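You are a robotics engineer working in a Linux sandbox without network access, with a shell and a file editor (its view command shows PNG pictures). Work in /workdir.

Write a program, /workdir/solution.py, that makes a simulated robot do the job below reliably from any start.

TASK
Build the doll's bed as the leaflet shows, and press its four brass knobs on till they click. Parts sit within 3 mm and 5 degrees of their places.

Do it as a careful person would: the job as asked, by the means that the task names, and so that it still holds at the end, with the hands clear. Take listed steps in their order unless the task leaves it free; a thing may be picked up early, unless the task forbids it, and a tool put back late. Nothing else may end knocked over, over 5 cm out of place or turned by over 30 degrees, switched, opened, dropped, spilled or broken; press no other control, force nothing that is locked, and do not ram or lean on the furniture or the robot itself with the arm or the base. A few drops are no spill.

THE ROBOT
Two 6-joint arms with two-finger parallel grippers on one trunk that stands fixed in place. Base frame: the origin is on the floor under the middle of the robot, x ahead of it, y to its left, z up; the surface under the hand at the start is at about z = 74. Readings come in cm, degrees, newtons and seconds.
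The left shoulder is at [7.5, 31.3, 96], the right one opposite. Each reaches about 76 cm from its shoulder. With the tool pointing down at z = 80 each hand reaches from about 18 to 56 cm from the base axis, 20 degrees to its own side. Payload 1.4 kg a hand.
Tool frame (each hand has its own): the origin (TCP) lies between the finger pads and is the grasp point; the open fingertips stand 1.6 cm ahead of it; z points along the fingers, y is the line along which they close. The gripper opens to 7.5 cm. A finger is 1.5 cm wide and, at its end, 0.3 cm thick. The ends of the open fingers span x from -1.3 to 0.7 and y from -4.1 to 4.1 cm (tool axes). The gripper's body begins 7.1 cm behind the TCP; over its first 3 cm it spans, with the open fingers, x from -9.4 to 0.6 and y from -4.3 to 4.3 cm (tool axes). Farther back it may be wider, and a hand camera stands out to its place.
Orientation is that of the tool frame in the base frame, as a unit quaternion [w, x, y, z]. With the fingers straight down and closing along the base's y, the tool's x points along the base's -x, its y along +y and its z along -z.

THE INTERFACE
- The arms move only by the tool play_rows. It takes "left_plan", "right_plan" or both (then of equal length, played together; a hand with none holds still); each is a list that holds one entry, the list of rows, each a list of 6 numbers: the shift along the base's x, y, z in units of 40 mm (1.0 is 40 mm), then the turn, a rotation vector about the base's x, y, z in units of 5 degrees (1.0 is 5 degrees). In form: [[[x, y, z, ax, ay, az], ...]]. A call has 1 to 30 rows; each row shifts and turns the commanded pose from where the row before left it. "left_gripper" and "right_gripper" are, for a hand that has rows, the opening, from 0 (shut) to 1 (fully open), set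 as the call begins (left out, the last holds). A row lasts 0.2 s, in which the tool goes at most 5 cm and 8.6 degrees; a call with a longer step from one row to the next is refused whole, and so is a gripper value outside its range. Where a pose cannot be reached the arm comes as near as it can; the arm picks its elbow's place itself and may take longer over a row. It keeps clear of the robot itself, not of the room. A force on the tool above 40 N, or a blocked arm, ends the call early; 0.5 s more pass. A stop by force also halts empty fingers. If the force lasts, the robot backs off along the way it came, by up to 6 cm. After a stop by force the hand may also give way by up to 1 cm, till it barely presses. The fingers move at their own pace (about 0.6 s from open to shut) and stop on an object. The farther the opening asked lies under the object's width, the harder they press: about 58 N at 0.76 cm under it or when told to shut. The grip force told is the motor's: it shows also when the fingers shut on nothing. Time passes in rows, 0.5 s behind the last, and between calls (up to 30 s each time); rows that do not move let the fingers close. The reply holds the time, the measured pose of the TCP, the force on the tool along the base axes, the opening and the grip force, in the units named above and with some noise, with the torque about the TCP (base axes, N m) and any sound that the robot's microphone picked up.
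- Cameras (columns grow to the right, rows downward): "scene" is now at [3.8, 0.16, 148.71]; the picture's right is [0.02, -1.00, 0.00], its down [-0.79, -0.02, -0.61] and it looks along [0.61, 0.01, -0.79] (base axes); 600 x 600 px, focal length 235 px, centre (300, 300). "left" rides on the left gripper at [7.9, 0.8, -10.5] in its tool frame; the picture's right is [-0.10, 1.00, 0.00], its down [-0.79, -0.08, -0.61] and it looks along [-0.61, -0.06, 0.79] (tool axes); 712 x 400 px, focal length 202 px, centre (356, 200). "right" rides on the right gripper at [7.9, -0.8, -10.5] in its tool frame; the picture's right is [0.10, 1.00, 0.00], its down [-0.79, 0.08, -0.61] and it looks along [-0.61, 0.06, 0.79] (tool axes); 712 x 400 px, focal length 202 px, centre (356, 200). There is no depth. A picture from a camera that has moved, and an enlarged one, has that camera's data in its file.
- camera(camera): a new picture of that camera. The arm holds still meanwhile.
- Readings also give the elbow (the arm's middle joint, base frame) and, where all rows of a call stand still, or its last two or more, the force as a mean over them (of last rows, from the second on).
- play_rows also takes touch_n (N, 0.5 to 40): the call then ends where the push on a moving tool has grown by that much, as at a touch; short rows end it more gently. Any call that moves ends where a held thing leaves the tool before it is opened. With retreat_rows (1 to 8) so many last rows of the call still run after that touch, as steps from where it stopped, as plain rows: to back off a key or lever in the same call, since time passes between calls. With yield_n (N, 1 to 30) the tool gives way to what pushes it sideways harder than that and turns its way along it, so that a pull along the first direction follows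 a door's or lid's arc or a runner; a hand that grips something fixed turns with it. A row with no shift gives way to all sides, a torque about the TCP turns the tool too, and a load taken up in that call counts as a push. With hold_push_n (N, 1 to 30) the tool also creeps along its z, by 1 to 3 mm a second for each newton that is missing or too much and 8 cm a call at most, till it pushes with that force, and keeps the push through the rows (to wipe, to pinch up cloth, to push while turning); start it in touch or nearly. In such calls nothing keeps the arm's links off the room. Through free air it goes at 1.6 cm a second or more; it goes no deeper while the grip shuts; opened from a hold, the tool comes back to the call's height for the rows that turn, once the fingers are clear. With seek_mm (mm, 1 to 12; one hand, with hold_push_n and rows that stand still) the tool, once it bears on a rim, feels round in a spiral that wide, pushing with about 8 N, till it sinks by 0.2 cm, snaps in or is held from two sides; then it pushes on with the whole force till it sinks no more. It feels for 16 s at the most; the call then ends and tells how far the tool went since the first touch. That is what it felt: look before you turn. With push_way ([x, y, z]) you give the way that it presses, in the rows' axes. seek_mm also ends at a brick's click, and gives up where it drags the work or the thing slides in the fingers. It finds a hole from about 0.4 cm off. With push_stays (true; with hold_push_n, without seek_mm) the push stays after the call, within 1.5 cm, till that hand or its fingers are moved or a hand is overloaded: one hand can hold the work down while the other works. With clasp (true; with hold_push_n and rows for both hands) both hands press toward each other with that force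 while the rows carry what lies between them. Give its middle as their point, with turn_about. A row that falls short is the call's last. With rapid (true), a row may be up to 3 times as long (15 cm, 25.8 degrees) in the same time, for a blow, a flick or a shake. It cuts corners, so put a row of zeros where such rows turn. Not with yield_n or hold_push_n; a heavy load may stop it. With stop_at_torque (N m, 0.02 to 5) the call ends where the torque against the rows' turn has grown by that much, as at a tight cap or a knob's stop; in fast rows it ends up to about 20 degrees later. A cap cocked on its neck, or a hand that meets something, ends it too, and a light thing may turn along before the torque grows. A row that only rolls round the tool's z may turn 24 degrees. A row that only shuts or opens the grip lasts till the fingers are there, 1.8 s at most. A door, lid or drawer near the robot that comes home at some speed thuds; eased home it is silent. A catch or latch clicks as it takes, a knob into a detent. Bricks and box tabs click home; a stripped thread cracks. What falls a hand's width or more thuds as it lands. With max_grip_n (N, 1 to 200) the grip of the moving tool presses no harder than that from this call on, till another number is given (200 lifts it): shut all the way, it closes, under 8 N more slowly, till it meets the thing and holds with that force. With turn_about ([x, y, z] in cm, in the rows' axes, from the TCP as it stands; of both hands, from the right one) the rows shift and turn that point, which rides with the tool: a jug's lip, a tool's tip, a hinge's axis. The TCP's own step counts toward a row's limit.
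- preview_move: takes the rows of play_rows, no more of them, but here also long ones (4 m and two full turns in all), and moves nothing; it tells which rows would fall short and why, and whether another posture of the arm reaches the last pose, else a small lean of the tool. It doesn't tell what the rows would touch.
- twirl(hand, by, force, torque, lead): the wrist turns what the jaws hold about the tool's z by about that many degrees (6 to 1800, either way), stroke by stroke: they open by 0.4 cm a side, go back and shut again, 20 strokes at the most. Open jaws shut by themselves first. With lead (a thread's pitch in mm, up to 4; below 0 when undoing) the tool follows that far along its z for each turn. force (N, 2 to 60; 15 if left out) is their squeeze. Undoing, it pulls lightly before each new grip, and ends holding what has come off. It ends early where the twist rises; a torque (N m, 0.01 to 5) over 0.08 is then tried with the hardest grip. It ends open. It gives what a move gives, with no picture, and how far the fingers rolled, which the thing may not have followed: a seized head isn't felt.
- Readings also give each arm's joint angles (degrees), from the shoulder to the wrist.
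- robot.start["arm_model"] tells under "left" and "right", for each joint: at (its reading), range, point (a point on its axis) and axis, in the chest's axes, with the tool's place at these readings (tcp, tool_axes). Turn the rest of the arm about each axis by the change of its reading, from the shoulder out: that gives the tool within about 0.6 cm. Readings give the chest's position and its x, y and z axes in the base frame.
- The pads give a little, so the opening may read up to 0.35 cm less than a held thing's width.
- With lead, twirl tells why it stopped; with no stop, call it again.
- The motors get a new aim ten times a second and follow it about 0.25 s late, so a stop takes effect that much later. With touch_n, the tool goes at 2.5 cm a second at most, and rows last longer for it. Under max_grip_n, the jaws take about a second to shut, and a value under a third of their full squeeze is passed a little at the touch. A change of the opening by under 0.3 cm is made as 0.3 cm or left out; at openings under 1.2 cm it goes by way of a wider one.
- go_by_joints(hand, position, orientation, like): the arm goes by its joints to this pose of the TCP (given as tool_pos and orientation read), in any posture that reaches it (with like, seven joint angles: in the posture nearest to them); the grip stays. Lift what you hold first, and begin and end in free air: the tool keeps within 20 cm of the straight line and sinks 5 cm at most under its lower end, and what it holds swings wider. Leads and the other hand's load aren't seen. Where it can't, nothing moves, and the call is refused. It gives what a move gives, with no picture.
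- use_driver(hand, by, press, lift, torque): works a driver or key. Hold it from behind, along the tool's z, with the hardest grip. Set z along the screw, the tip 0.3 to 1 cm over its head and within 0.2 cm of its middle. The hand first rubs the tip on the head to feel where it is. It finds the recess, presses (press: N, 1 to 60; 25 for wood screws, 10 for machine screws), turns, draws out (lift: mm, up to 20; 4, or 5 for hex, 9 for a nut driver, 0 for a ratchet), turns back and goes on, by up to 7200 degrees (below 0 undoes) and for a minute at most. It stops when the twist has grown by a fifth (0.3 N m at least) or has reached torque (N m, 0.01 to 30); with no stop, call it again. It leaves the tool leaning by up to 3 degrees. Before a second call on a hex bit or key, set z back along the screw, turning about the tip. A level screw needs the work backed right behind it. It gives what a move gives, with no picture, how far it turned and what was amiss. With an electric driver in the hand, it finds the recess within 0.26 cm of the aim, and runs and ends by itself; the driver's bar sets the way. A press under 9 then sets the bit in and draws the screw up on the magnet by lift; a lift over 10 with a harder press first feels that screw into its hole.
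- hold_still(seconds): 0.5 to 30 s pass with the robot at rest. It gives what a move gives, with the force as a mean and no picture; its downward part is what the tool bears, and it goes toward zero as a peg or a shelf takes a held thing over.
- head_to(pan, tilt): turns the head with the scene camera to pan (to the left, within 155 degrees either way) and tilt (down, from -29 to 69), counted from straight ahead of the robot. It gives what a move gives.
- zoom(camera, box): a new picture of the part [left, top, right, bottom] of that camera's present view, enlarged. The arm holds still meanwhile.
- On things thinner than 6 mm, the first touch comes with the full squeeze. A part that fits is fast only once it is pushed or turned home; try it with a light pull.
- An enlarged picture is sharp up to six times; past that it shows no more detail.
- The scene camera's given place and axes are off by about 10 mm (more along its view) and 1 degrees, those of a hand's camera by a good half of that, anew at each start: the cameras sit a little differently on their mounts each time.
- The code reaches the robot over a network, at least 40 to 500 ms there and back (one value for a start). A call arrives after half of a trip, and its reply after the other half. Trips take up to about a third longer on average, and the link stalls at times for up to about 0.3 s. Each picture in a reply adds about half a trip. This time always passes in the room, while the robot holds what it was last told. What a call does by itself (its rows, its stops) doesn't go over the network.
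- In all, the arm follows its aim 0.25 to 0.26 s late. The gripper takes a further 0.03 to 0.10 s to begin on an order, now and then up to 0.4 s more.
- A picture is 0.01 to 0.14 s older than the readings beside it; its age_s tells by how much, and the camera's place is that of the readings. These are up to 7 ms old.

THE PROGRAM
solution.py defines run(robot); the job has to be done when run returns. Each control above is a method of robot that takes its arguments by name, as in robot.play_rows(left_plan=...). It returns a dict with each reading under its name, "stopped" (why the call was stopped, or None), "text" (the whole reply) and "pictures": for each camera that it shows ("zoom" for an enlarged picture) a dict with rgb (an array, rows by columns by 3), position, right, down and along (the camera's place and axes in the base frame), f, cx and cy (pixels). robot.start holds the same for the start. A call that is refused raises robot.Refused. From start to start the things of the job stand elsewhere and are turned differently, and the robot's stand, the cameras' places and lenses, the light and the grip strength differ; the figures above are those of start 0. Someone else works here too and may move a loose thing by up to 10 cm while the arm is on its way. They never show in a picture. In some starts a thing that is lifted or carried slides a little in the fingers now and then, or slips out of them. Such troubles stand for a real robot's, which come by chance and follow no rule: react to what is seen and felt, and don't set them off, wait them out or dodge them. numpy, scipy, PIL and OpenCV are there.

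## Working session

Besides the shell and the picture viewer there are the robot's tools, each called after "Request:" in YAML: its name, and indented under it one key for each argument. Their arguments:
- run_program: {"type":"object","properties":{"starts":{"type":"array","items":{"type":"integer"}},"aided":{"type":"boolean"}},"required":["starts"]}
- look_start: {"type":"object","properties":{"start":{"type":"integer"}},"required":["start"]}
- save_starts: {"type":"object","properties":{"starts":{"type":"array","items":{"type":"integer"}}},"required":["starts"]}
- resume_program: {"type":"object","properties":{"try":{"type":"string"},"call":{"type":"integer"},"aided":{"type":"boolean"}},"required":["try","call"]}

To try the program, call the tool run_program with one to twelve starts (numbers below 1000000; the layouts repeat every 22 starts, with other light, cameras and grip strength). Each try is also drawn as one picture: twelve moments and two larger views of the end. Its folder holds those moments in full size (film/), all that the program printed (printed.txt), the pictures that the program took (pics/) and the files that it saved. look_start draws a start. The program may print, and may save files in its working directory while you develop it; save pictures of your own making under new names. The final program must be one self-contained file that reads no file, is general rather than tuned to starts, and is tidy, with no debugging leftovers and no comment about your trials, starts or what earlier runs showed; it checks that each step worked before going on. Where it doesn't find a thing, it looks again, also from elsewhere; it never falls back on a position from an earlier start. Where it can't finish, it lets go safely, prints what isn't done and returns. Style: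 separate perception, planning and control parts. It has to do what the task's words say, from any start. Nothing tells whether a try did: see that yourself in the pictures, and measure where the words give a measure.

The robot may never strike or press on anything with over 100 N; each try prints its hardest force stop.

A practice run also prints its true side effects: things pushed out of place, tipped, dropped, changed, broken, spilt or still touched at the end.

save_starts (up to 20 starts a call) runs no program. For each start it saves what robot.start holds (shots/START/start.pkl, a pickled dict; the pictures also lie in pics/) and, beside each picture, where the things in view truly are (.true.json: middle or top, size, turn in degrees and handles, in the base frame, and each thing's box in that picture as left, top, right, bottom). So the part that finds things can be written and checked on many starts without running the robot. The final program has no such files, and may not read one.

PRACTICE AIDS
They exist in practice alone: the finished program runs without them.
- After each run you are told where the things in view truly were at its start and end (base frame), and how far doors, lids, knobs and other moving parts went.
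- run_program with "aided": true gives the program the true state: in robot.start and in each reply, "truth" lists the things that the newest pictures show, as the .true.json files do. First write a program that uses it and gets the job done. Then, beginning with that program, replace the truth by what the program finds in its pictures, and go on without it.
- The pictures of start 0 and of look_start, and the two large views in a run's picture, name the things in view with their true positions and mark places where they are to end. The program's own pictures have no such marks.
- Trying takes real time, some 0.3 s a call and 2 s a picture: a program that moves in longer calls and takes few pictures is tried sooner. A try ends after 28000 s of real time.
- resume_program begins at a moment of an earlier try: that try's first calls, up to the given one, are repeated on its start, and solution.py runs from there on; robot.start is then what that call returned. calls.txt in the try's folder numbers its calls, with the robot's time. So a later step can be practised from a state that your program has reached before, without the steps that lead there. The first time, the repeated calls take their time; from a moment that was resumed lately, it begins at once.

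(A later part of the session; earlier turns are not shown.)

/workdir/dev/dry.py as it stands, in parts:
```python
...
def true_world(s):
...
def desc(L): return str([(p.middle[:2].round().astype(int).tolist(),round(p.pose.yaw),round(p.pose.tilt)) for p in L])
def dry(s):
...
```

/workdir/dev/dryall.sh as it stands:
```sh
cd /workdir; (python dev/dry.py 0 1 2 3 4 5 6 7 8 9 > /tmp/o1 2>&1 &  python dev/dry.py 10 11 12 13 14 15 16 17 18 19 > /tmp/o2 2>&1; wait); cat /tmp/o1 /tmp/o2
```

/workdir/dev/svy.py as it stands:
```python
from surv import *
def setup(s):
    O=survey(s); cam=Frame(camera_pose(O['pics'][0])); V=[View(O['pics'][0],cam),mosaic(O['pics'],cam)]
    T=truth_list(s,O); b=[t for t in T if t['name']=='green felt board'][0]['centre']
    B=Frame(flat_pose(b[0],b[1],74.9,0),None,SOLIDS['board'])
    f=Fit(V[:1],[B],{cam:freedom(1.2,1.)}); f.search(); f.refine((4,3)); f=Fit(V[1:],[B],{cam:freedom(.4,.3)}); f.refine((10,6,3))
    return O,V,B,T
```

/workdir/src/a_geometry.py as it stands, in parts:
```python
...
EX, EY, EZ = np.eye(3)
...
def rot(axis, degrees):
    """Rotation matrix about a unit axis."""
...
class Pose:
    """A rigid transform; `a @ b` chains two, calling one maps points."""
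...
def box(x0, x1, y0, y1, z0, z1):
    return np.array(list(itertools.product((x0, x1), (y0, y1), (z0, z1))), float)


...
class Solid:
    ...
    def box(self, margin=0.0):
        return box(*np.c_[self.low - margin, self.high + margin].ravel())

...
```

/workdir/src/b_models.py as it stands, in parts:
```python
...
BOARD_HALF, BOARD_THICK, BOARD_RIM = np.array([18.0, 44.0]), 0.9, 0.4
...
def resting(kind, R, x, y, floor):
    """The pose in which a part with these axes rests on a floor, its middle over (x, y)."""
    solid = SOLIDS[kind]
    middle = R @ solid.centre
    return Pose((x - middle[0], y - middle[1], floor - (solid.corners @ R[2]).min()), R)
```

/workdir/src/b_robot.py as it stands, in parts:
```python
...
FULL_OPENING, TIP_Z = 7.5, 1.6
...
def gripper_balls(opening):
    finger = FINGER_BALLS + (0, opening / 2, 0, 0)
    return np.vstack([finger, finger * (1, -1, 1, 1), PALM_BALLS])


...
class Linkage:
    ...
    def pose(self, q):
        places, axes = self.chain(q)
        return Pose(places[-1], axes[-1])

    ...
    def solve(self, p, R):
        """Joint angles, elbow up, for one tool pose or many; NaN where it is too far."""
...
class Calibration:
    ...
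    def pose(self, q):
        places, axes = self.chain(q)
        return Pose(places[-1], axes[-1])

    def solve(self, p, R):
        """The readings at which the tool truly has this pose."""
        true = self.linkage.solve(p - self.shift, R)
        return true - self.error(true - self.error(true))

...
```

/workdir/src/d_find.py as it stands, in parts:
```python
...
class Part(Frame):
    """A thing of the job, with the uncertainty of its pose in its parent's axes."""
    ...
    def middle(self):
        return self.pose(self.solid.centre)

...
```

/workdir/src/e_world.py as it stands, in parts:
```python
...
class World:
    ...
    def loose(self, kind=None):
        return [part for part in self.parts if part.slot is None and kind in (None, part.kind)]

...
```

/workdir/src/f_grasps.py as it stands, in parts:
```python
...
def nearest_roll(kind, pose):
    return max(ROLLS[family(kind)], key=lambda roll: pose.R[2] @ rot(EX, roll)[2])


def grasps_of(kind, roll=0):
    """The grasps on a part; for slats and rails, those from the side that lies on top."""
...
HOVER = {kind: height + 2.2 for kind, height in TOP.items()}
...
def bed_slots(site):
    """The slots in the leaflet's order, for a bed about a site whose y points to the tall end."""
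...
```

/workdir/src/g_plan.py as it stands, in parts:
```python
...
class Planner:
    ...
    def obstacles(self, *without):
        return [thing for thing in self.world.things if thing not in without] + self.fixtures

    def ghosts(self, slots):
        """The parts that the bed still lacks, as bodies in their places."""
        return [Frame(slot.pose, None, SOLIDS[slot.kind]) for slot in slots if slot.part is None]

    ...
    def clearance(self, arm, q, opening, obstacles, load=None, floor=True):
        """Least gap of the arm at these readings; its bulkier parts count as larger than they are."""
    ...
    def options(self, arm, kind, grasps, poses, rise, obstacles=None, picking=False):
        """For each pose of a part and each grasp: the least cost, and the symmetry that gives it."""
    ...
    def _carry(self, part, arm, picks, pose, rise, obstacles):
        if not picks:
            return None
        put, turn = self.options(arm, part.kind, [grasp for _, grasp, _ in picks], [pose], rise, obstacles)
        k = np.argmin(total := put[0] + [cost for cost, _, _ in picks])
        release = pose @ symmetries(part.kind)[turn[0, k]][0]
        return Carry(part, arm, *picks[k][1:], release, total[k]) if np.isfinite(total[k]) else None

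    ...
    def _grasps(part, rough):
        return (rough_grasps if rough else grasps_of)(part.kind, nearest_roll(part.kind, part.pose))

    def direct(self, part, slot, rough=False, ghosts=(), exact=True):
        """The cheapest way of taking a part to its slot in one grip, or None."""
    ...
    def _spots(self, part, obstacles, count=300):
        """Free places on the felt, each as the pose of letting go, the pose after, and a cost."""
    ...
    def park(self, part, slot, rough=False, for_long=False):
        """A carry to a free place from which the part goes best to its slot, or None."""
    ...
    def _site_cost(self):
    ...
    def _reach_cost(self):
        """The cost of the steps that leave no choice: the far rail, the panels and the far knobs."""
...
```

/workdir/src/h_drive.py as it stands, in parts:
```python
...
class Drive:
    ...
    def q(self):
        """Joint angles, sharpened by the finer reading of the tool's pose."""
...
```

```bash
cd /workdir && cat src/e_world.py src/b_models.py
```

```text
# ======================================================================================
# Perception: the model of the world, kept up to date by looks
# ======================================================================================

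class ArmModel:
    """Where one arm, its fingers and its camera truly stand."""

    def __init__(self, drive, picture):
        self.drive, self.side, self.linkage = drive, drive.side, drive.linkage
        self.calibration = Calibration(self.linkage)
        self.tool = Frame(self.linkage.pose(drive.q))
        self.camera = Frame(self.tool.pose.inv @ camera_pose(picture), self.tool)
        self.fingers = {s: Frame(Pose(), self.tool, solid) for s, solid in FINGER_SOLIDS.items()}
        self.links = {k: Frame(Pose(), None, solid) for k, solid in LINK_SCREENS.items()}
        self.bodies = [*self.fingers.values(), *self.links.values(),
                       *(Frame(Pose(), self.fingers[s], solid) for s, solid in FINGER_FEET.items()),
                       Frame(Pose(), self.tool, PALM), Frame(Pose(), self.tool, CAMERA_MOUNT)]
        self.update()

    def update(self):
        self.q, self.opening = self.drive.q, self.drive.reading("width")
        places, axes = self.calibration.chain(self.q)
        self.tool.local = Pose(places[-1], axes[-1])
        for k, link in self.links.items():
            link.local = Pose(places[k], axes[k])
        for side, finger in self.fingers.items():
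            finger.local = Pose((0, side * self.opening / 2, 0))

    def fit_camera(self, pictures):
        """Finds how the camera sits on the hand from the open fingers in its pictures."""
        views = [View(picture, self.camera) for picture in pictures]
        fit = Fit(views, self.fingers.values(), {self.camera: freedom(0.6, 0.4)}, spacing=5)
        fit.search()
        fit.refine((5, 3, 2))


class World:
    """The board, the parts, the arms and the cameras. Places count from the board as first seen."""

    BOARD_LEVEL = 74.9
    WORK_AREA = box(-25, 23, -56, 62, -1, 5)
    BED_ROOM = box(-10, 10, -16, 16, 0, 14)
    POOR = 0.35

    def __init__(self, link, drives):
        self.link = link
        self.start_pictures = link.readings["pictures"]
        self.arms = [ArmModel(drive, self.start_pictures[drive.side]) for drive in drives]
        self.scene = Frame(camera_pose(self.start_pictures["scene"]))
        cameras = {"scene": self.scene, **{arm.side: arm.camera for arm in self.arms}}
        self.wide = {name: View(self.start_pictures[name], camera) for name, camera in cameras.items()}
        self.board = Frame(Pose(), None, SOLIDS["board"])
        self.bed = Frame(Pose())
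        self.parts, self.holder, self.felt = [], None, {}

    def update(self):
        for arm in self.arms:
            arm.update()

    @property
    def things(self):
        return self.parts + [self.holder] * (self.holder is not None)

    @property
    def screens(self):
        return [body for arm in self.arms for body in arm.bodies]

    def loose(self, kind=None):
        return [part for part in self.parts if part.slot is None and kind in (None, part.kind)]

    def missing(self, kind):
        return COUNTS[kind] - sum(part.kind == kind for part in self.parts)

    def held(self, body):
        return any(body.rides_on(arm.tool) for arm in self.arms)

    def forget(self, part):
        self.parts.remove(part)
        if part.slot:
            part.slot.part = None

    # ---- pictures ---------------------------------------------------------------------

    def _window(self, name, points, most):
        """The part of a camera's picture that holds these points; None where it is most of it."""
        wide = self.wide[name]
        points = points[wide.shows(points, -60)]
        if not len(points):
            return None
        pixels = np.clip(wide.project(points)[0], 0, wide.size)
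        half = max(np.max(np.ptp(pixels, axis=0) / wide.size), 1 / most) * wide.size / 2
        middle = np.clip((pixels.min(0) + pixels.max(0)) / 2, half, wide.size - half)
        return np.r_[middle - half, middle + half] if half[0] < 0.4 * wide.size[0] else None

    def scene_view(self, points):
        return View(self.link.picture("scene", self._window("scene", points, 6)), self.scene)

    def hand_view(self, arm, points=np.zeros((0, 3))):
        self.update()
        return View(self.link.picture(arm.side, self._window(arm.side, points, 3.5)), arm.camera)

    def overview(self, wide):
        """The whole work area, put together from enlargements of the scene camera."""
        strips = [self.board.pose(box(-25, 23, y, y + 43, -1, 5)) for y in (-57, -19, 19)]
        return mosaic([wide] + [self.link.picture("scene", self._window("scene", strip, 6)) for strip in strips],
                      self.scene)

    # ---- finding ----------------------------------------------------------------------

    def first_survey(self):
        """Finds the board, fits the scene camera to it, and finds the parts."""
        wide = self.link.picture("scene")
        green = green_view(wide, self.scene)
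        self.board.local = guess_board(green, self.BOARD_LEVEL)
        free = {self.board: on_table(1.5, 1.5), self.scene: freedom((0, 0, 1.2), 1.0)}
        fit = Fit([green], [Frame(Pose(), self.board, SOLIDS["felt"])], free)
        fit.search()
        fit.refine((4, 3))
        view = self.overview(wide)
        if Fit([view], [self.board], free).refine((8, 5, 3)).quality() < 0.5:
            return False
        self.find_missing(view)
        for end in self.loose("tall end"):
            end.local = nearest_twin(end.kind, end.pose, self.board.pose)
        free = {thing: thing.doubt for thing in self.things}
        Fit([view], self.things + [self.board], {**free, self.scene: freedom(0.3, 0.2)}, self.screens).refine()
        return True

    def survey(self):
        """Checks everything in an overview, and looks for the parts that aren't where they were."""
        view = self.overview(self.link.picture("scene"))
        self._follow_board(view)
        fit = self.fit([view], {self.bed: on_table(0.6, 2)})
        for part in self._strays(fit, 10) + [part for part in self.parts if part.slot and part.family == "end"
                                             and fit.seen(part) > 40 and fit.quality(part) < 0.3]:
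            self.forget(part)
        self.find_missing(view, every_way=True)

    def _follow_board(self, view):
        """If the board has slid, so has what lies on it."""
        self.update()
        before = self.board.pose
        fit = Fit([view], [self.board], {self.board: on_table(0.5, 0.7)}, self.things + self.screens)
        fit.search()
        if fit.refine().quality() < 0.5 or max(before.gap_to(self.board.pose)) < 0.2:
            fit.undo()
        for frame in self.things + [self.bed]:
            if frame.parent is None and floor_at(self.board, *frame.pose.p[:2]) == self.BOARD_LEVEL:
                frame.local = self.board.pose @ before.inv @ frame.local

    def _strays(self, fit, points):
        """The loose parts that should show in a fit's views but don't."""
        return [part for part in self.loose()
                if part.parent is None and fit.seen(part) >= points and fit.quality(part) < self.POOR]

    def _finder(self, view):
        if view.camera not in self.felt:
            self.felt[view.camera] = felt_colour(view, self.board)
        return Finder(view, self.board, self.things + self.screens, self.felt[view.camera])

    def find_missing(self, view, every_way=False):
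        """Looks through one view for the parts whose places aren't known."""
        self.update()
        finder = self._finder(view)
        if not any(map(self.missing, COUNTS)) and self.holder:
            return
        low, high = self.WORK_AREA[0], self.WORK_AREA[-1]
        places = self.board.pose(np.mgrid[low[0]:high[0]:0.55, low[1]:high[1]:0.55, 0:1].reshape(3, -1).T)
        places = places[view.shows(places, -20)][:, :2]
        for usual in (True, False) if every_way else (True,):
            for kind in filter(self.missing, COUNTS):
                rolls = ROLLS[family(kind)][:1] if usual else ROLLS[family(kind)][1:2]
                if usual or kind != "knob":
                    for part in finder.find(kind, self.missing(kind), places, rolls):
                        part.doubt = looseness(kind, part.pose, self.board) * 0.15
                        self.parts.append(part)
        panels = [part.pose for part in self.loose() if part.family == "panel" and part.pose.tilt < 20]
        if self.holder is None and len(panels) == 2:
            middle = (panels[0].p + panels[1].p) / 2
            self.holder = Part("holder", flat_pose(*middle[:2], self.board.pose.p[2], panels[0].yaw))

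    # ---- tracking ---------------------------------------------------------------------

    def fit(self, views, suspects=None):
        """Fits the model to new views, and teaches the arms' calibrations by it.

        `suspects` are frames that may be off by more than usual. The bed keeps its shape
        unless it is one of them.
        """
        self.update()
        suspects = suspects or {}
        for part in self.parts:
            if part.slot and part.family != "end" and not self.held(part):
                part.place(nearest_twin(part.kind, part.slot.pose, part.pose), part.parent)
        arms = [arm for arm in self.arms if any(view.camera is arm.camera for view in views)]
        things = [thing for thing in self.things if thing in suspects or not self.held(thing) and any(
            view.shows(thing.pose(thing.solid.balls[:, :3])).any() for view in views)]
        free = {thing: thing.doubt for thing in things if thing.slot is None or self.bed in suspects}
        free.update({self.bed: on_table(0.1, 0.3), self.scene: freedom(0.06, 0.04), **suspects})
        free.update({arm.tool: arm.calibration.doubt(arm.q) for arm in arms})
        scene, fit = self.scene.local, Fit(views, things + [self.board], free, self.things + self.screens)
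        for arm in arms:
            fit.search_for(arm.tool, [body for body in fit.bodies if not self.held(body)],
                           [view for view in views if view.camera is arm.camera])
        for frame in suspects:
            fit.search_for(frame, [thing for thing in things if thing.rides_on(frame)])
        if fit.refine((7, 4, 3)).quality() < self.POOR:
            fit.undo()
        else:
            for arm in arms:
                slot = fit.slots[arm.tool]
                arm.calibration.learn(arm.q, arm.tool.pose, fit.covariance[slot, slot])
        self.scene.local = scene
        self.update()
        return fit

    def look(self, arm, suspects=None):
        """Fits the model to a hand's picture, and has a survey settle what doesn't fit."""
        view = self.hand_view(arm)
        if self._strays(self.fit([view], suspects), 30):
            self.survey()
        return view

    def study(self, arm, focus, suspects=None):
        """Looks closely at points of the bed: from the hand, the head, and the other hand if it keeps watch."""
        views = [self.hand_view(arm), self.scene_view(np.vstack([focus, self.bed.pose(self.BED_ROOM)]))]
        for other in self.arms:
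            about = (focus[:, None] + box(-1, 1, -1, 1, -1, 1) * (2 if other is arm else 5)).reshape(-1, 3)
            if (self._window(arm.side, about, 3.5) is not None if other is arm
                    else self.wide[other.side].shows(focus, 20).all()):
                views.append(self.hand_view(other, about))
        return self.fit(views, {self.bed: on_table(0.2, 0.6), **(suspects or {})})

    def inspect(self, part, arm):
        """Looks from a hand how a loose part lies; returns whether it is still there."""
        about = part.corners(2.5)
        self.parts.remove(part)
        views = [self.hand_view(arm)]
        self.fit(views)
        views += [self.hand_view(arm, about)] if part.kind == "knob" else []
        finder = self._finder(views[-1])
        as_known, afresh = finder.weigh(part.kind, part.pose), finder.identify(part.kind, part.pose)
        merit, pose = afresh if afresh[0] > as_known[0] + 0.04 * (part.kind != "knob") else as_known
        if merit < 0.5:
            self.find_missing(views[0])
            return False
        part.local, leeway = pose, looseness(part.kind, pose, self.board)
        views += [self.scene_view(about)] if leeway[2].any() else []
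        Fit(views, [part], {part: leeway}, self.things + self.screens, 5).refine((7, 4, 3))
        part.doubt = leeway * 0.15
        self.parts.append(part)
        return True

    def confirm(self, part, slot, arm):
        """Looks whether a part that was let go sits in its slot; if so, it joins the bed."""
        on_end = part.family in ("panel", "knob")
        part.place(part.pose, slot.supports[0].part if on_end else self.bed)
        part.slot = slot.part = None
        tilt = 6 if part.kind == "knob" else np.degrees(0.7 / part.solid.radius)
        leeway = on_table(0.3, 2) if part.family == "end" else freedom((0.15, 0.15, 0.5), (tilt, tilt, tilt / 3))
        if self.study(arm, part.corners(), {part: leeway}).quality(part) < 0.4:
            self.forget(part)
            return False
        if not slot.holds(part.pose):
            part.place(part.pose)
            return False
        part.place(nearest_twin(part.kind, part.pose, slot.pose), part.parent)
        part.slot, slot.part = slot, part
        part.doubt = on_table(0.1, 0.35) if part.family == "end" else freedom(0.06, np.degrees(0.05 / part.solid.radius))
        return True


# ======================================================================================
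# Models of the parts (x along a part, z up, origin under its middle) and of the bed
# ======================================================================================

BOARD_HALF, BOARD_THICK, BOARD_RIM = np.array([18.0, 44.0]), 0.9, 0.4
END_SPACING, RAIL_X, RAIL_Z = 27.0, 5.8, 4.43
BAR_BOTTOM, NOTCH_FLOOR, BAR_TOP, PANEL_Z = 3.38, 5.85, 7.35, 7.45
SLAT_PITCH, SLAT_Z = 4.8, 6.28
PEG_X, PEG_HEIGHT, KNOB_MIDDLE = 8.55, 0.7, 1.7
KNOB_BULK = np.array([0, 0, -0.3])
HOLDER_FLOOR, ARCH_HALF = 0.6, 6.7
POST_TOP = {"tall": 16.56, "short": 12.56}
PANELS = {"tall panel": (8.9, 11.1, 3.95), "short panel": (4.9, 6.08, 1.45)}  # shoulder, top, heart's tip


def ring(radius, z, normal, sides=16):
    points = lathe([(radius, z)], sides)
    return [(points[k - 1], points[k], normal) for k in range(sides)]


def end_solid(top):
    notch_in, notch_out = RAIL_X - 0.68, RAIL_X + 0.68
    half = [box(8.0, 9.6, -1.1, 1.1, 1.0, top),
            box(7.4, 8.0, 0.37, 1.1, 1.0, top),
            box(7.4, 8.0, -1.1, -0.37, 1.0, top),
            box(7.4, 8.0, -0.37, 0.37, 1.0, PANEL_Z),
            prism([(-2.6, 0), (2.6, 0), (2.6, 0.45), (1.1, 1), (-1.1, 1), (-2.6, 0.45)], 0, 7.4, 9.6),
            prism([(notch_out, NOTCH_FLOOR), (7.4, NOTCH_FLOOR), (7.4, BAR_TOP), (notch_out + 0.15, BAR_TOP),
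                   (notch_out, BAR_TOP - 0.15)], 1, -0.6, 0.6),
            lathe([(0.3, top), (0.3, top + 0.55), (0.19, top + PEG_HEIGHT)], 16) + (PEG_X, 0, 0)]
    side = [(notch_in, NOTCH_FLOOR), (notch_in, BAR_TOP - 0.15), (notch_in - 0.15, BAR_TOP)]
    bar = [box(-7.4, 7.4, -0.6, 0.6, BAR_BOTTOM, NOTCH_FLOOR),
           prism(side + [(-x, z) for x, z in side], 1, -0.6, 0.6)]
    bulk = mirrored([box(7.4, 9.6, -1.1, 1.1, 0, top), half[4], half[6]])
    return Solid(mirrored(half) + bar, bulk=bulk + [box(-7.4, 7.4, -0.6, 0.6, BAR_BOTTOM, BAR_TOP)])


def rail_solid():
    def tooth(x0, x1, bevel):
        return prism([(x0, 2.4), (x1, 2.4), (x1, 2.85), (x1 - bevel, 3), (x0 + 0.15, 3), (x0, 2.85)],
                     1, -0.6, 0.6)

    half = [box(14.18, 15.2, -0.6, 0.6, 0, 1.5), tooth(1.07, SLAT_PITCH - 1.07, 0.15),
            tooth(SLAT_PITCH + 1.07, 2 * SLAT_PITCH - 1.07, 0.15), tooth(2 * SLAT_PITCH + 1.07, 15.2, 0)]
    return Solid(mirrored(half) + [box(-12.82, 12.82, -0.6, 0.6, 0, 1.5),
                                   box(-15.2, 15.2, -0.6, 0.6, 1.5, 2.4)])


def slat_solid():
    boss = [(-4.92, 0), (4.92, 0), (5.12, 0.3), (5.12, 0.6), (-5.12, 0.6), (-5.12, 0.3)]
    return Solid([box(-7, 7, -1, 1, 0.6, 1.5), prism(boss, 1, -1, 1)])


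def panel_solid(shoulder, top, heart_tip):
    arch = [(ARCH_HALF * np.cos(a), shoulder + (top - shoulder) * np.sin(a))
            for a in np.linspace(0, np.pi, 17)]
    plate = [(-7.7, 0), (7.7, 0), (7.9, 0.25), (7.9, shoulder), (-7.9, shoulder), (-7.9, 0.25)]
    lobe = [(0, 0)] + [(0.72 + 0.85 * np.cos(a), 2.13 + 0.85 * np.sin(a))
                       for a in np.radians(np.linspace(-41, 148, 9))]
    heart = [((sx * a[0], 0.302 * sy, heart_tip + a[1]), (sx * b[0], 0.302 * sy, heart_tip + b[1]),
              (0, sy, 0)) for a, b in zip(lobe, lobe[1:]) for sx in (-1, 1) for sy in (-1, 1)]
    pieces = [prism(plate, 1, -0.3, 0.3), prism(arch, 1, -0.3, 0.3)]
    return Solid(pieces, heart, bulk=pieces)


def knob_solid():
    """The knob has its origin in the middle of the ball and its hole toward -z."""
    base = [(0.9, 0), (0.9, 0.45), (0.7, 0.75)]
    ball = [(0.7, 0.75), (1.1, 1.35), (1.1, 2.1), (0.7, 2.68), (0.35, 2.8)]
    return Solid([lathe(profile, 32) - (0, 0, KNOB_MIDDLE) for profile in (base, ball)],
                 ring(0.33, -KNOB_MIDDLE, -EZ) + ring(0.705, 2.685 - KNOB_MIDDLE, EZ), sharp=60)


def board_solid():
    """The board has its origin in the middle of the felt."""
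    (x, y), (a, b) = BOARD_HALF, BOARD_HALF - BOARD_RIM
    felt = [(-a, -b, 0), (a, -b, 0), (a, b, 0), (-a, b, 0)]
    return Solid([box(-x, x, -y, y, -BOARD_THICK, 0)],
                 [(felt[k - 1], felt[k], (0, 0, 1)) for k in range(4)], spacing=0.25)


def holder_solid():
    return Solid(mirrored([box(-5, 5, 2.9, 4.5, 0.6, 2.8)], 1)
                 + [box(-5, 5, -2.1, 2.1, 0.6, 2.8), box(-5, 5, -4.5, 4.5, 0, 0.6)])


SOLIDS = {"tall end": end_solid(POST_TOP["tall"]), "short end": end_solid(POST_TOP["short"]),
          "rail": rail_solid(), "slat": slat_solid(), "knob": knob_solid(),
          **{kind: panel_solid(*heights) for kind, heights in PANELS.items()},
          "holder": holder_solid(), "board": board_solid(),
          "felt": Solid([prism(box(-1, 1, -1, 1, 0, 0)[::2, :2] * (BOARD_HALF - BOARD_RIM), 2, -0.05, 0)],
                        spacing=0.25)}

COUNTS = {"tall end": 1, "short end": 1, "tall panel": 1, "short panel": 1, "slat": 5, "rail": 2, "knob": 4}

# The ways in which a part can lie, as turns about its own x axis, the usual one first.
ROLLS = {"end": (0, 90), "panel": (0, 90), "slat": (0, 90, -90, 180), "rail": (0, 90, -90),
         "knob": (90, 0, 162), "holder": (0,)}


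def family(kind):
    return kind.split()[-1]


def resting(kind, R, x, y, floor):
    """The pose in which a part with these axes rests on a floor, its middle over (x, y)."""
    solid = SOLIDS[kind]
    middle = R @ solid.centre
    return Pose((x - middle[0], y - middle[1], floor - (solid.corners @ R[2]).min()), R)
```

```bash
cd /workdir && time bash dev/dryall.sh
```

```text
0 n15 y-5 3s ckR5 ckR5 ckR5 eL1 eR2 _L4 rR1 rL2!L sL1 sL3!L sL2!L sL1!L _L25 _L24 _L24 _L24 _L24 _L24 _L24 _L24 _L24 _L24 _L24 _L24 LOOP slat 3 pR1!L pR0 _R7 kR3!L/1 kR1/0 _R4 kR1!L/0 _R5 kR1/0 = 33 18s
1 n15 y-6 3s ckR4 ckR6 eL2 eR1 _L5 rR2 rL3!L sL1 _L6 sR3 sL1 sL2!L sL9~!L pR2!L pR1 _R6 kR3/5 kR2/1 kR2!L/0 kR1/0 = 20 10s
2 n15 y-7 3s ckR4 ckR3 ckR5 ckR5 eL2 eR2 _L5 rR2 rL3!L sL1 _L5 sR2 sL1 sL2!L sL3!L pR2!L pR0 kR3/5 kR1/1 kR1!L/0 kR1/0 = 21 12s
3 n15 y0 3s csL4 csL6 ckR4 ckR5 eL2 eR3 _L5 rR2 rL2 sL1 sL2!L sL1 sL1 sL6~ pR2 pR1 _R5 kR3/2 kR1/2 _R4 kR1!L/0 kR1/0 = 22 10s
4 n15 y-12 3s csR4 ckR6 eL2 eR1 rR2 rL3 sR1 _L3 sR1 sL1 sL3 sL2 pR1 pR0 _R5 kR3/3 kR1/0 _R6 kR1/0 _R6 kR1/0 = 21 11s
5 n15 y6 3s csL5 ckR5 ckR5 eL1 eL2!L rL2 rL1!L sL1 sL1!L sL1 sL1!L sL2!L FAIL tall panel[([48, -21], 0, 0)] FAIL short panel[([48, -16], 0, 0)] kR1/0 kR1/1 kR1!L/0 kL2!L/0 = 16 8s
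6 n15 y2 3s csL10~ ckR8 ckR5 eL1 eR2 rL2 rL6~!L sL1 sL1!L sL1!L sL1!L sL1!L pR2 pR0 kR3/1 _R4 kR1/1 _R5 kR2!L/0 _R8~ kR1/0 = 21 10s
7 n15 y-6 3s csL4 ckR6 ckR5 eL1 eR1 rR1 rL2!L sL1 sL3!L sL1 sL1!L sL6~!L pR1 pR0 kR3/2 kR1/0 _R4 kR1!L/0 _R6 kR1/0 = 20 9s
8 n14 y-18 3s csR3 ckR5 ckR6 ckR7 eR2 eR1 rR1 rR1 sL1 sR1 sL2 sR3 sL6~ pR1 pR1 kR3/3 kR1/0 _L4 kL1!L/0 = 19 10s
9 n15 y0 3s csL5 ckR8~ ckR4 eL2 eR1 _L5 rR2 rL2!L sL1 sL2!L sL1 sL1!L sL2 pR2 pR1 _R6 kR3/2 _R4 kR1/2 _R4 kR1!L/0 _R5 kR1/0 = 23 10s
10 n15 y-12 3s ceR4 ckR5 eL2 eR1 rR2 rL3 sL1 _L4 sR1 sL1 sL6~ _L24 _L23 _L23 _L23 _L23 _L23 _L23 _L23 _L23 _L23 _L23 _L23 LOOP slat 3 pR1!L pR0 kR3/3 _R4 kR1/0 _R6 kR2!L/0 FAIL near knob of the short end[([30, -16], 115, 90)] = 30 18s
11 n15 y0 3s ckL5 ckR6 ckR4 eL1 eR3 rL3 rL1!L sL1 sL1!L sL1!L sL1!L sL6~!L pR2!L pR0 kL2/1 kR1/0 kR2!L/0 FAIL near knob of the short end[([29, 18], -14, 90)] = 17 8s
12 n15 y-8 4s csL6 ckR9~ ckR7 ckL5 eL2 eR1 _L5 rR1 rL4!L sL1 _L5 sR2 sL1 sL2 sL9~ pR2 pR0 kL3/5 kR1/1 kR2!L/0 _R3 kR1/0 = 22 11s
13 n15 y-12 3s csR3 ckL5 ckR8 ckR8~ eL2 eR1 rR2 rL3!L sL1!L sR0 sL1!L sL3!L sL5~!L pR1 pR0 kL2/3 kR1/0 kR1!L/0 _R5 kR1/0 = 20 11s
14 n15 y2 3s csL4 ckR5 ckR5 eL2 eR2 _L5 rR2 rL2!L sL1 sL1!L sL1 sL1!L sL2 pR3 pR1 kR4/2 kR1/2 _R4 kR1!L/0 _R4 kR0/0 = 21 8s
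15 n15 y-15 3s csL8~ csL8 ckR7~ ckR5 ckR6 eL2 eR1 rR1 rR2 sL1 _L3 sR1 sL1 _L4 sR2 sL6~ pR1 pR0 _R6 kL2/3 kR1/0 _R5 kR2/0 kR1/0 = 24 13s
16 n14 y-16 2s ckR4 ckR4 ckR6 eR2 eR1 rR1 rR1 sL1 sR2 sL1 _L4 sR1 sL6~ pR1 pR1 kR3/3 kR1/0 kR3!L/0 = 18 9s
17 n15 y-2 4s ckR4 ckR3 eL2 eR2 _L5 rR2 rL2 sL1 sL2!L sL1 sL1 sL2 pR2!L pR0 kR3!L/3 kR1/1 kR2!L/0 _R3 kR1/0 = 19 9s
18 n15 y2 4s csL6 ckR3 ckR5 eL2 eR2 _L5 rR2 rL2 sL1 sL1 sL1 sL1 sL6~ pR3!L pR1 kR3!L/2 kR1/2 kR1!L/0 _R5 kR1/0 = 20 9s
19 n15 y0 3s ckR4 ckR4 ckL5 eL2 eR2 _L5 rR2 _L5!R2 rL1!L sL1 sL2!L sL1 sL2!L sL6~ pR2 pR1 _L5 kL2/2 kR2/2 _R4 kR1!L/0 _R5 kR1/0 = 23 10s
real	1m49.163s
user	3m35.027s
sys	0m0.677s
```

```bash
cd /workdir && cat > /tmp/t1.py <<'E'
import sys; sys.path.insert(0,'/workdir/dev')
import dry as D
from dry import *
W,P=dry(0)
part=W.loose('slat')[0]; print(desc([part]), nearest_roll('slat',part.pose))
slot=P.slots[8]
# remove later parts for the state at that time
for s in P.slots[9:]:
    if s.part: W.parts.remove(s.part); s.part=None
spots=P._spots(part,P.obstacles(part)); print(len(spots))
picks=[P.picks(part,a,P._grasps(part,False),P.obstacles()) for a in W.arms]
print([len(p) for p in picks])
for a,own in zip(W.arms,picks):
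    if own:
        before,grasps,_=zip(*own[:14])
        c=(P.options(a,'slat',grasps,[s[0] for s in spots],5)[0]+before).min(1)
        print(np.isfinite(c[::2]).sum(),np.isfinite(c[1::2]).sum(), np.sort(c)[:5])
print([ (round(nearest_roll('slat',s[0])),round(nearest_roll('slat',s[1]))) for s in spots[:6]])
c=P.park(part,slot); print(c.cost, nearest_roll('slat',c.settled), c.release.tilt)
print(P.direct(part,slot), P.direct(part,slot,True))
seated=Part('slat',slot.pose); earlier=P.ghosts(P.slots[:8]); fixed=P.obstacles(*W.loose(),W.holder)+earlier
print([len(P.picks(seated,a,grasps_of('slat'),fixed,HOVER['slat'])) for a in W.arms])
E
python /tmp/t1.py
```

```text
0 n15 y-5 3s ckR5 ckR5 ckR5 eL1 eR2 _L4 rR1 rL2!L sL1 sL3!L sL2!L sL1!L _L25 _L24 _L24 _L24 _L24 _L24 _L24 _L24 _L24 _L24 _L24 _L24 LOOP slat 3 pR1!L pR0 _R7 kR3!L/1 kR1/0 _R4 kR1!L/0 _R5 kR1/0 = 33 18s
[([37, 22], 119, 90)] 90
300
[22, 0]
54 49 [0.29 0.29 0.29 0.29 0.29]
[(0, 0), (90, 90), (0, 0), (90, 90), (0, 0), (0, 0)]
21.545945987711765 90 90.0
None None
[15, 20]
```

```bash
cd /workdir && cat > /tmp/t2.py <<'E'
import sys; sys.path.insert(0,'/workdir/dev')
from dry import *
for s in range(20):
    W=true_world(s); b=W.board.pose.p
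    print(s,b[:2].round(),'slats',desc(W.loose('slat')),'rails',desc(W.loose('rail')))
    print('    knobs',[(p.middle[:2].round().astype(int).tolist(),round(p.pose.tilt)) for p in W.loose('knob')], 'short',desc(W.loose('short end')))
E
python /tmp/t2.py
cat >> /tmp/t1.py <<'E'
a=W.arms[0]
for k in range(0,40,2):
    c=P._carry(part,a,picks[0][:30],spots[k][0],5,P.obstacles(part))
    c2=P._carry(part,a,picks[0][:30],spots[k][0],5,None)
    print(k,c and round(c.cost,1),c2 and round(c2.cost,1))
    if c2:
        t=c2.release@c2.grasp.local; q=a.calibration.solve(t.p,t.R)
        print('   ',P.clearance(a,q[None],c2.grasp.width+1.1,P.obstacles(part)), P.clearance(a,q[None],c2.grasp.width+1.1,P.obstacles(part),floor=False),c2.grasp.width)
E
python /tmp/t1.py | tail -40
```

```text
0 [49.  0.] slats [([36, 39], -90, 0), ([40, 36], -90, 0), ([45, 43], -89, 0), ([57, 35], -9, 0), ([60, 46], -176, 90)] rails [([48, 20], 0, 0), ([48, 25], 0, 0)]
    knobs [([46, -15], 90), ([35, -21], 90), ([37, -6], 90), ([44, -47], 162)] short [([53, -16], 103, 0)]
1 [54. -5.] slats [([37, 32], -112, 0), ([45, 31], -90, 0), ([50, 31], -90, 0), ([55, 31], -90, 0), ([68, 29], 85, 0)] rails [([52, 16], 0, 0), ([52, 20], 0, 0)]
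    knobs [([41, -15], 90), ([34, -41], 90), ([57, -17], 90), ([44, -28], 90)] short [([60, -25], 5, 0)]
2 [54. -5.] slats [([40, 31], -90, 0), ([48, 41], 176, 0), ([50, 31], -90, 0), ([55, 31], -90, 0), ([68, 35], -23, 0)] rails [([52, 16], 0, 0), ([52, 20], 0, 0)]
    knobs [([41, 9], 90), ([40, -16], 90), ([51, -3], 90), ([38, -12], 90)] short [([60, -22], 95, 0)]
3 [54.  5.] slats [([37, 47], -91, 0), ([45, 9], -78, 0), ([56, 10], 153, 0), ([58, 41], 76, 0), ([68, 40], -50, 0)] rails [([52, 26], 0, 0), ([52, 30], 0, 0)]
    knobs [([45, -11], 90), ([38, -8], 90), ([41, -34], 90), ([50, -36], 90)] short [([56, -9], -91, 0)]
4 [ 49. -10.] slats [([36, 32], 82, 0), ([37, 2], -140, 0), ([42, 31], -96, 0), ([63, 26], -128, 0), ([55, 26], -90, 0)] rails [([48, 10], 0, 0), ([48, 15], 0, 0)]
    knobs [([34, -51], 90), ([38, -56], 90), ([29, -17], 90), ([32, -28], 90)] short [([40, -22], 105, 0)]
5 [49. 15.] slats [([34, 56], 89, 0), ([40, 51], -90, 0), ([34, 24], 100, 0), ([50, 51], -90, 0), ([62, 58], 60, 0)] rails [([50, 34], -177, 0), ([48, 40], 0, 0)]
    knobs [([41, 1], 90), ([59, -1], 90), ([35, 9], 90), ([43, -31], 90)] short [([49, 0], 100, 0)]
6 [49.  5.] slats [([49, 48], 119, 0), ([40, 41], -90, 0), ([46, 25], -172, 0), ([30, 15], 92, 0), ([55, 41], -90, 0)] rails [([60, 50], 89, 0), ([48, 30], 0, 0)]
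    knobs [([31, -21], 90), ([48, -10], 90), ([34, -14], 90), ([30, -32], 90)] short [([53, 2], -134, 0)]
7 [49.  0.] slats [([34, 5], 63, 0), ([63, 38], 93, 0), ([36, 39], 64, 0), ([43, 20], -177, 0), ([55, 36], -90, 0)] rails [([51, -4], -131, 0), ([52, 25], 7, 0)]
    knobs [([29, -20], 90), ([29, -43], 90), ([37, -14], 90), ([51, -48], 90)] short [([50, -22], 0, 0)]
8 [ 49. -20.] slats [([32, 26], -118, 0), ([37, -4], -161, 0), ([45, 18], 95, 0), ([54, 18], 75, 0), ([61, 17], 98, 0)] rails [([48, -17], -15, 0), ([48, 5], 0, 0)]
    knobs [([29, -22], 90), ([39, -34], 90), ([36, -27], 90)] short [([49, -36], -74, 0)]
9 [54.  5.] slats [([40, 41], -90, 0), ([45, 41], -90, 0), ([43, 16], 174, 0), ([55, 41], -90, 0), ([66, 48], 44, 0)] rails [([52, 26], 0, 0), ([52, 30], 0, 0)]
    knobs [([54, -1], 90), ([40, 8], 90), ([42, -29], 90), ([49, -41], 90)] short [([51, -16], -15, 0)]
10 [ 49. -10.] slats [([29, 34], 82, 90), ([40, 26], -90, 0), ([62, 31], -102, 0), ([50, 26], -90, 0), ([46, 27], -93, 0)] rails [([48, 10], 0, 0), ([55, 16], -3, 0)]
    knobs [([30, -34], 90), ([62, -28], 90), ([30, -7], 90), ([30, -16], 90)] short [([44, -10], -158, 0)]
11 [49. 10.] slats [([44, 52], -88, 0), ([39, 47], -86, 0), ([61, 48], 102, 0), ([50, 46], -90, 0), ([55, 46], -90, 0)] rails [([48, 30], 0, 0), ([48, 35], 0, 0)]
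    knobs [([29, 18], 90), ([34, 18], 90), ([42, -6], 90), ([32, 1], 90)] short [([60, -5], 10, 0)]
12 [54. -5.] slats [([38, 38], -69, 0), ([46, 6], 85, 0), ([62, 40], 0, 0), ([63, 31], -9, 0), ([45, 30], 103, 0)] rails [([52, 16], 0, 0), ([52, 20], 0, 0)]
    knobs [([58, -2], 90), ([57, -16], 90), ([36, -2], 90), ([40, -35], 90)] short [([44, -14], -167, 0)]
13 [ 49. -10.] slats [([39, 24], -132, 0), ([50, 32], -78, 0), ([32, 2], 72, 0), ([57, 20], 172, 0), ([60, 32], -94, 0)] rails [([48, 10], 0, 0), ([48, 15], 0, 0)]
    knobs [([31, -11], 90), ([54, -52], 90), ([38, -22], 90), ([43, -12], 90)] short [([51, -20], 168, 0)]
14 [54. 10.] slats [([40, 20], -33, 0), ([44, 48], -102, 0), ([50, 46], -90, 0), ([55, 46], -90, 0), ([67, 42], 166, 0)] rails [([52, 30], 0, 0), ([52, 35], 0, 0)]
    knobs [([58, -38], 90), ([42, 1], 90), ([41, -9], 90), ([41, -21], 90)] short [([53, -5], -51, 0)]
15 [ 49. -10.] slats [([29, 16], -90, 0), ([46, 33], -159, 0), ([47, -2], -176, 0), ([65, 28], -108, 0), ([33, 32], -114, 0)] rails [([48, 10], 0, 0), ([52, -13], 2, 0)]
    knobs [([47, -24], 90), ([38, -50], 90), ([46, -19], 90), ([39, -24], 90)] short [([50, -32], 0, 0)]
16 [ 49. -20.] slats [([34, 21], 84, 0), ([40, 16], -90, 0), ([45, 16], -90, 0), ([62, 17], 79, 0), ([55, 16], -90, 0)] rails [([48, -13], 174, 0), ([48, 5], 0, 0)]
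    knobs [([36, -5], 90), ([40, -34], 90), ([39, -28], 90)] short [([40, -43], 168, 0)]
17 [54.  0.] slats [([40, 36], -90, 0), ([45, 36], -90, 0), ([50, 36], -90, 0), ([55, 36], -90, 0), ([65, 38], -132, 0)] rails [([52, 20], 0, 0), ([52, 25], 0, 0)]
    knobs [([42, -46], 90), ([48, -7], 90), ([42, -21], 90), ([49, -26], 90)] short [([63, -16], 163, 0)]
18 [54.  5.] slats [([40, 45], 80, 0), ([45, 41], -90, 0), ([54, 44], -114, 0), ([46, 15], -98, 0), ([64, 46], -63, 0)] rails [([52, 26], 0, 0), ([52, 30], 0, 0)]
    knobs [([43, -41], 90), ([42, -12], 90), ([42, -22], 90), ([54, -18], 90)] short [([57, -3], -17, 0)]
19 [54.  5.] slats [([35, 44], -82, 0), ([45, 41], -90, 0), ([49, 48], 91, 0), ([55, 41], -90, 0), ([67, 36], 171, 0)] rails [([52, 26], 0, 0), ([70, 30], -6, 0)]
    knobs [([38, -2], 90), ([42, -17], 90), ([46, -1], 90), ([47, -41], 90)] short [([59, -13], 43, 0)]
0 n15 y-5 3s ckR5 ckR5 ckR5 eL1 eR2 _L4 rR1 rL2!L sL1 sL3!L sL2!L sL1!L _L25 _L24 _L24 _L24 _L24 _L24 _L24 _L24 _L24 _L24 _L24 _L24 LOOP slat 3 pR1!L pR0 _R7 kR3!L/1 kR1/0 _R4 kR1!L/0 _R5 kR1/0 = 33 17s
[([37, 22], 119, 90)] 90
300
[22, 0]
54 49 [0.29 0.29 0.29 0.29 0.29]
[(0, 0), (90, 90), (0, 0), (90, 90), (0, 0), (0, 0)]
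21.545945987711765 90 90.0
None None
[15, 20]
0 None None
2 None None
4 None None
6 None None
8 None None
10 None None
12 1.4 1.1
    [0.5] [5.] 1.5
14 0.5 0.3
    [0.5] [8.77] 1.5
16 None None
18 None None
20 0.9 0.8
    [0.53] [2.95] 1.5
22 1.6 1.3
    [0.5] [1.23] 1.5
24 None None
26 None None
28 1.3 1.0
    [0.5] [8.11] 1.5
30 0.8 0.5
    [0.5] [6.44] 1.5
32 None None
34 None None
36 0.7 0.5
    [0.5] [6.39] 1.5
38 0.6 0.3
    [0.5] [5.7] 1.5
```

```bash
cd /workdir && head -10 /tmp/t1.py > /tmp/t3.py && cat >> /tmp/t3.py <<'E'
a=W.arms[0]
ro=[s for s in spots if nearest_roll('slat',s[1])==0]; print(len(ro))
before,grasps,_=zip(*picks[0][:30])
for ang in (53,45,40):
  n=0;m=0
  for s in ro[:60]:
    pose=resting('slat',s[1].R@rot(EX,90-ang),*s[1].p[:2],74.9)
    c=P._carry(part,a,picks[0][:30],pose,5,P.obstacles(part)); c2=P._carry(part,a,picks[0][:30],pose,5,None); n+=bool(c); m+=bool(c2)
  print(ang,n,m)
pose=ro[0][0]
for g in grasps[:10]:
    t=pose@g.local; 
    corners = box(-0.5, 0.6, -1.3, 1.3, TIP_Z, TIP_Z)[::2]; b=box(-9.8, 0.6, -4.9, 4.9, -5.4, -5.4)[::2]
    hb=gripper_balls(2.6)
    print(t(corners)[:,2].min()-74.9, t(b)[:,2].min()-74.9, t.R[2,2], (t(hb[:,:3])[:,2]-hb[:,3]).min()-74.9)
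E
python /tmp/t3.py | tail -16; grep -n "def gripper_balls" -A28 src/b_robot.py
```

```text
0 n15 y-5 3s ckR5 ckR5 ckR5 eL1 eR2 _L4 rR1 rL2!L sL1 sL3!L sL2!L sL1!L _L25 _L24 _L24 _L24 _L24 _L24 _L24 _L24 _L24 _L24 _L24 _L24 LOOP slat 3 pR1!L pR0 _R7 kR3!L/1 kR1/0 _R4 kR1!L/0 _R5 kR1/0 = 33 17s
[([37, 22], 119, 90)] 90
300
148
61:def gripper_balls(opening):
62-    finger = FINGER_BALLS + (0, opening / 2, 0, 0)
63-    return np.vstack([finger, finger * (1, -1, 1, 1), PALM_BALLS])
64-
65-
66-def spin(axis, degrees):
67-    """Rotation matrices about axis 0, 1 or 2 for an array of angles."""
68-    c, s = np.cos(np.radians(degrees)), np.sin(np.radians(degrees))
69-    a, b = (axis + 1) % 3, (axis + 2) % 3
70-    R = np.zeros(np.shape(degrees) + (3, 3))
71-    R[..., axis, axis], R[..., a, a], R[..., b, b], R[..., a, b], R[..., b, a] = 1, c, c, -s, s
72-    return R
73-
74-
75-class Linkage:
76-    """Kinematics of one arm. Joint angles count from the upright pose, alike for both arms."""
77-
78-    AXES = (2, 1, 1, 1, 0, 2)
79-    LINKS = np.array([(2, 0, 0), (0, 0, 26.4), (-6, 0, 24.5), (0, 0, 7.4), (0, 0, 0), (4.4, 0, 16.63)])
80-    LISTED = [0, 1, 3, 4, 5, 6]
81-    UPRIGHT = np.array([0, 0, 0, 0, 90, 0])
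82-    STRAIGHTEST_ELBOW = 22.0
83-
84-    def __init__(self, model, chest):
85-        self.base = np.r_[model["point"][0][:2], model["point"][1][2]] + np.round(chest, 1)
86-        mirror = np.sign(model["axis"][0][2])
87-        self.signs = np.array([mirror, 1, 1, 1, mirror, mirror])
88-        ends = (np.array(model["range"])[self.LISTED].T - self.UPRIGHT) * self.signs
89-        self.low, self.high = ends.min(0), ends.max(0)Traceback (most recent call last):
  File "/tmp/t3.py", line 13, in <module>
    before,grasps,_=zip(*picks[0][:30])
                         ^^^^^
NameError: name 'picks' is not defined. Did you mean: 'pickle'?
```

```bash
cd /workdir && sed -i "s/^a=W.arms\[0\]/a=W.arms[0]; picks=[P.picks(part,a,P._grasps(part,False),P.obstacles()) for a in W.arms]/" /tmp/t3.py && python /tmp/t3.py | tail -14; sed -n 1,60p src/b_robot.py
```

```text
148
53 0 0
45 0 0
40 0 0
-0.22861427242280286 1.1090030534712838 -0.6018150231520483 -0.3970684583431705
-0.22861427242280286 0.9654586059861572 -0.5813086735113171 -0.3788726463966867
-0.22861427242280286 1.1090030534712838 -0.6018150231520483 -0.3970684583431705
-0.22861427242280286 0.9654586059861572 -0.5813086735113171 -0.3788726463966867
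-0.22861427242280286 0.9654586059861572 -0.5813086735113171 -0.3788726463966867
-0.22861427242280286 0.5446075804084956 -0.5211870984287941 -0.36765862686375783
-0.22861427242280286 0.5446075804084956 -0.5211870984287941 -0.36765862686375783
-0.22861427242280286 0.5446075804084956 -0.5211870984287941 -0.36765862686375783
-0.22861427242278864 0.026947933856973805 -0.44723572035000286 -0.36424535258932167
-0.22861427242280286 1.1090030534712838 -0.6018150231520483 -0.3970684583431705


# ======================================================================================
# Models of the robot (the gripper in its tool frame)
# ======================================================================================

FULL_OPENING, TIP_Z = 7.5, 1.6

# Cuts through a finger: z, front x, back x, and inner and outer y from its gripping face.
FINGER_CUTS = np.array([(TIP_Z, 0.6, -0.5, 0, 0.26), (0, 0.66, -1.96, 0, 0.5),
                        (-1, 0.66, -2.84, 0.07, 0.71), (-3, 0.72, -4.64, 0.2, 1.43),
                        (-4.2, 0.75, -6.8, 0.26, 1.9), (-5, 0.78, -9.6, 0.3, 2.2)])


def finger_solid(side):
    cuts = [box(back, front, side * inner, side * outer, z, z)
            for z, front, back, inner, outer in FINGER_CUTS]
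    pieces = [np.vstack(pair) for pair in zip(cuts, cuts[1:])]
    return Solid(pieces, bulk=pieces, sharp=100, veil=0.12)


def screen(*boxes):
    pieces = [box(*limits) for limits in boxes]
    return Solid(pieces, bulk=pieces, spacing=50, veil=0.2)


FINGER_SOLIDS = {side: finger_solid(side) for side in (1, -1)}
FINGER_FEET = {side: screen((-9.8, 0.8, -2 * side, 2.2 * side, -6.8, -5)) for side in (1, -1)}
PALM = screen((-10, 0.6, -4.9, 4.9, -9.3, -5.6), (-7.5, -1.3, -3.1, 3.1, -20, -9))
CAMERA_MOUNT = screen((-2, 8, -2, 2, -12.6, -11), (6.5, 12, -3.3, 3.3, -15, -9.5))
LINK_SCREENS = {1: screen((-6.5, 6.5, -6.5, 6.5, 0, 32)),
                2: screen((-10.5, -1.5, -4.5, 4.5, -3, 28)),
                3: screen((-4, 4, -4, 4, -3, 4), (-11.5, -3.5, -3.4, 3.4, 3, 11))}


def beads(start, end, radius, count):
    return np.c_[np.linspace(start, end, count), np.full(count, radius)]


def finger_balls():
    """Balls (x, y, z, radius) that fill the finger on the side of +y."""
    balls = []
    for z in (TIP_Z - 0.14, 1.0, 0.4, -0.4, -1.4, -2.6, -3.8, -5.0):
        _, front, back, _, outer = (np.interp(-z, -FINGER_CUTS[:, 0], c) for c in FINGER_CUTS.T)
        r = outer / 2
        count = int(np.ceil((front - back) / (0.7 + 1.2 * r))) + 1
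        balls.append(beads((front - r, r, z), (back + r, r, z), r, count))
    return np.vstack(balls + [beads((-0.4, 1.1, -6.2), (-8.8, 1.1, -6.2), 1.4, 4)])


FINGER_BALLS = finger_balls()
PALM_BALLS = np.vstack([beads((-1.2, y, -7.6), (-8.2, y, -7.6), 2.3, 4) for y in (-3, 0, 3)]
                       + [beads((-4.4, 0, -11), (-4.4, 0, -17), 3.8, 3),
                          beads((0.5, 0, -11.8), (5.5, 0, -11.8), 1.6, 3),
                          beads((9.3, -0.8, -12.3), (9.3, 0.8, -12.3), 3.0, 2)])
LINK_BALLS = {1: beads((0, 0, 16), (0, 0, 26.4), 7.0, 2), 2: beads((-6, 0, 4), (-6, 0, 24.5), 5.5, 5),
              3: beads((-5, 0, 7.4), (-8.5, 0, 7.4), 4.3, 2)}
TRUNK_BOXES = np.array([[(-15, -42, 0), (17.5, 42, 92)], [(-6, -6, 90), (8, 6, 160)]], float)
```

```bash
cd /workdir && cat > /tmp/t4.py <<'E'
import sys; sys.path.insert(0,'/workdir/dev')
from dry import *
W=true_world(5); P=Planner(W); board=W.board.pose
print(W.holder and W.holder.pose.p, [ (p.kind,p.pose.p.round(1),round(p.pose.yaw)) for p in W.parts if p.family=='panel'])
for y in np.arange(-26,26.1,1.5):
    P.slots=bed_slots(board@Pose((10.4-BOARD_HALF[0],y,0)))
    if max(abs(s.pose.p[1]) for s in P.slots[:2])<40:
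        print(y+board.p[1],round(P._site_cost(),1),round(P._reach_cost(),1))
E
python /tmp/t4.py
```

```text
[ 48.5 -18.5  74.9] [('tall panel', array([ 48.5, -21. ,  75.5]), 0), ('short panel', array([ 48.5, -16. ,  75.5]), 0)]
-11.0 319.2 6.0
-9.5 318.9 6.3
-8.0 317.5 19.5
-6.5 316.9 21.7
-5.0 315.6 77.4
-3.5 316.0 66.5
-2.0 255.9 65.3
-0.5 218.1 64.4
1.0 218.4 64.6
2.5 184.9 7.6
4.0 73.5 8.7
5.5 17.6 18.4
7.0 17.4 18.9
8.5 17.3 18.8
10.0 17.2 19.0
11.5 18.3 19.6
13.0 20.6 20.5
14.5 22.8 20.3
16.0 24.8 19.2
17.5 25.4 18.4
19.0 27.9 18.2
20.5 29.5 18.1
22.0 30.8 17.6
23.5 32.1 17.7
25.0 33.9 17.7
```

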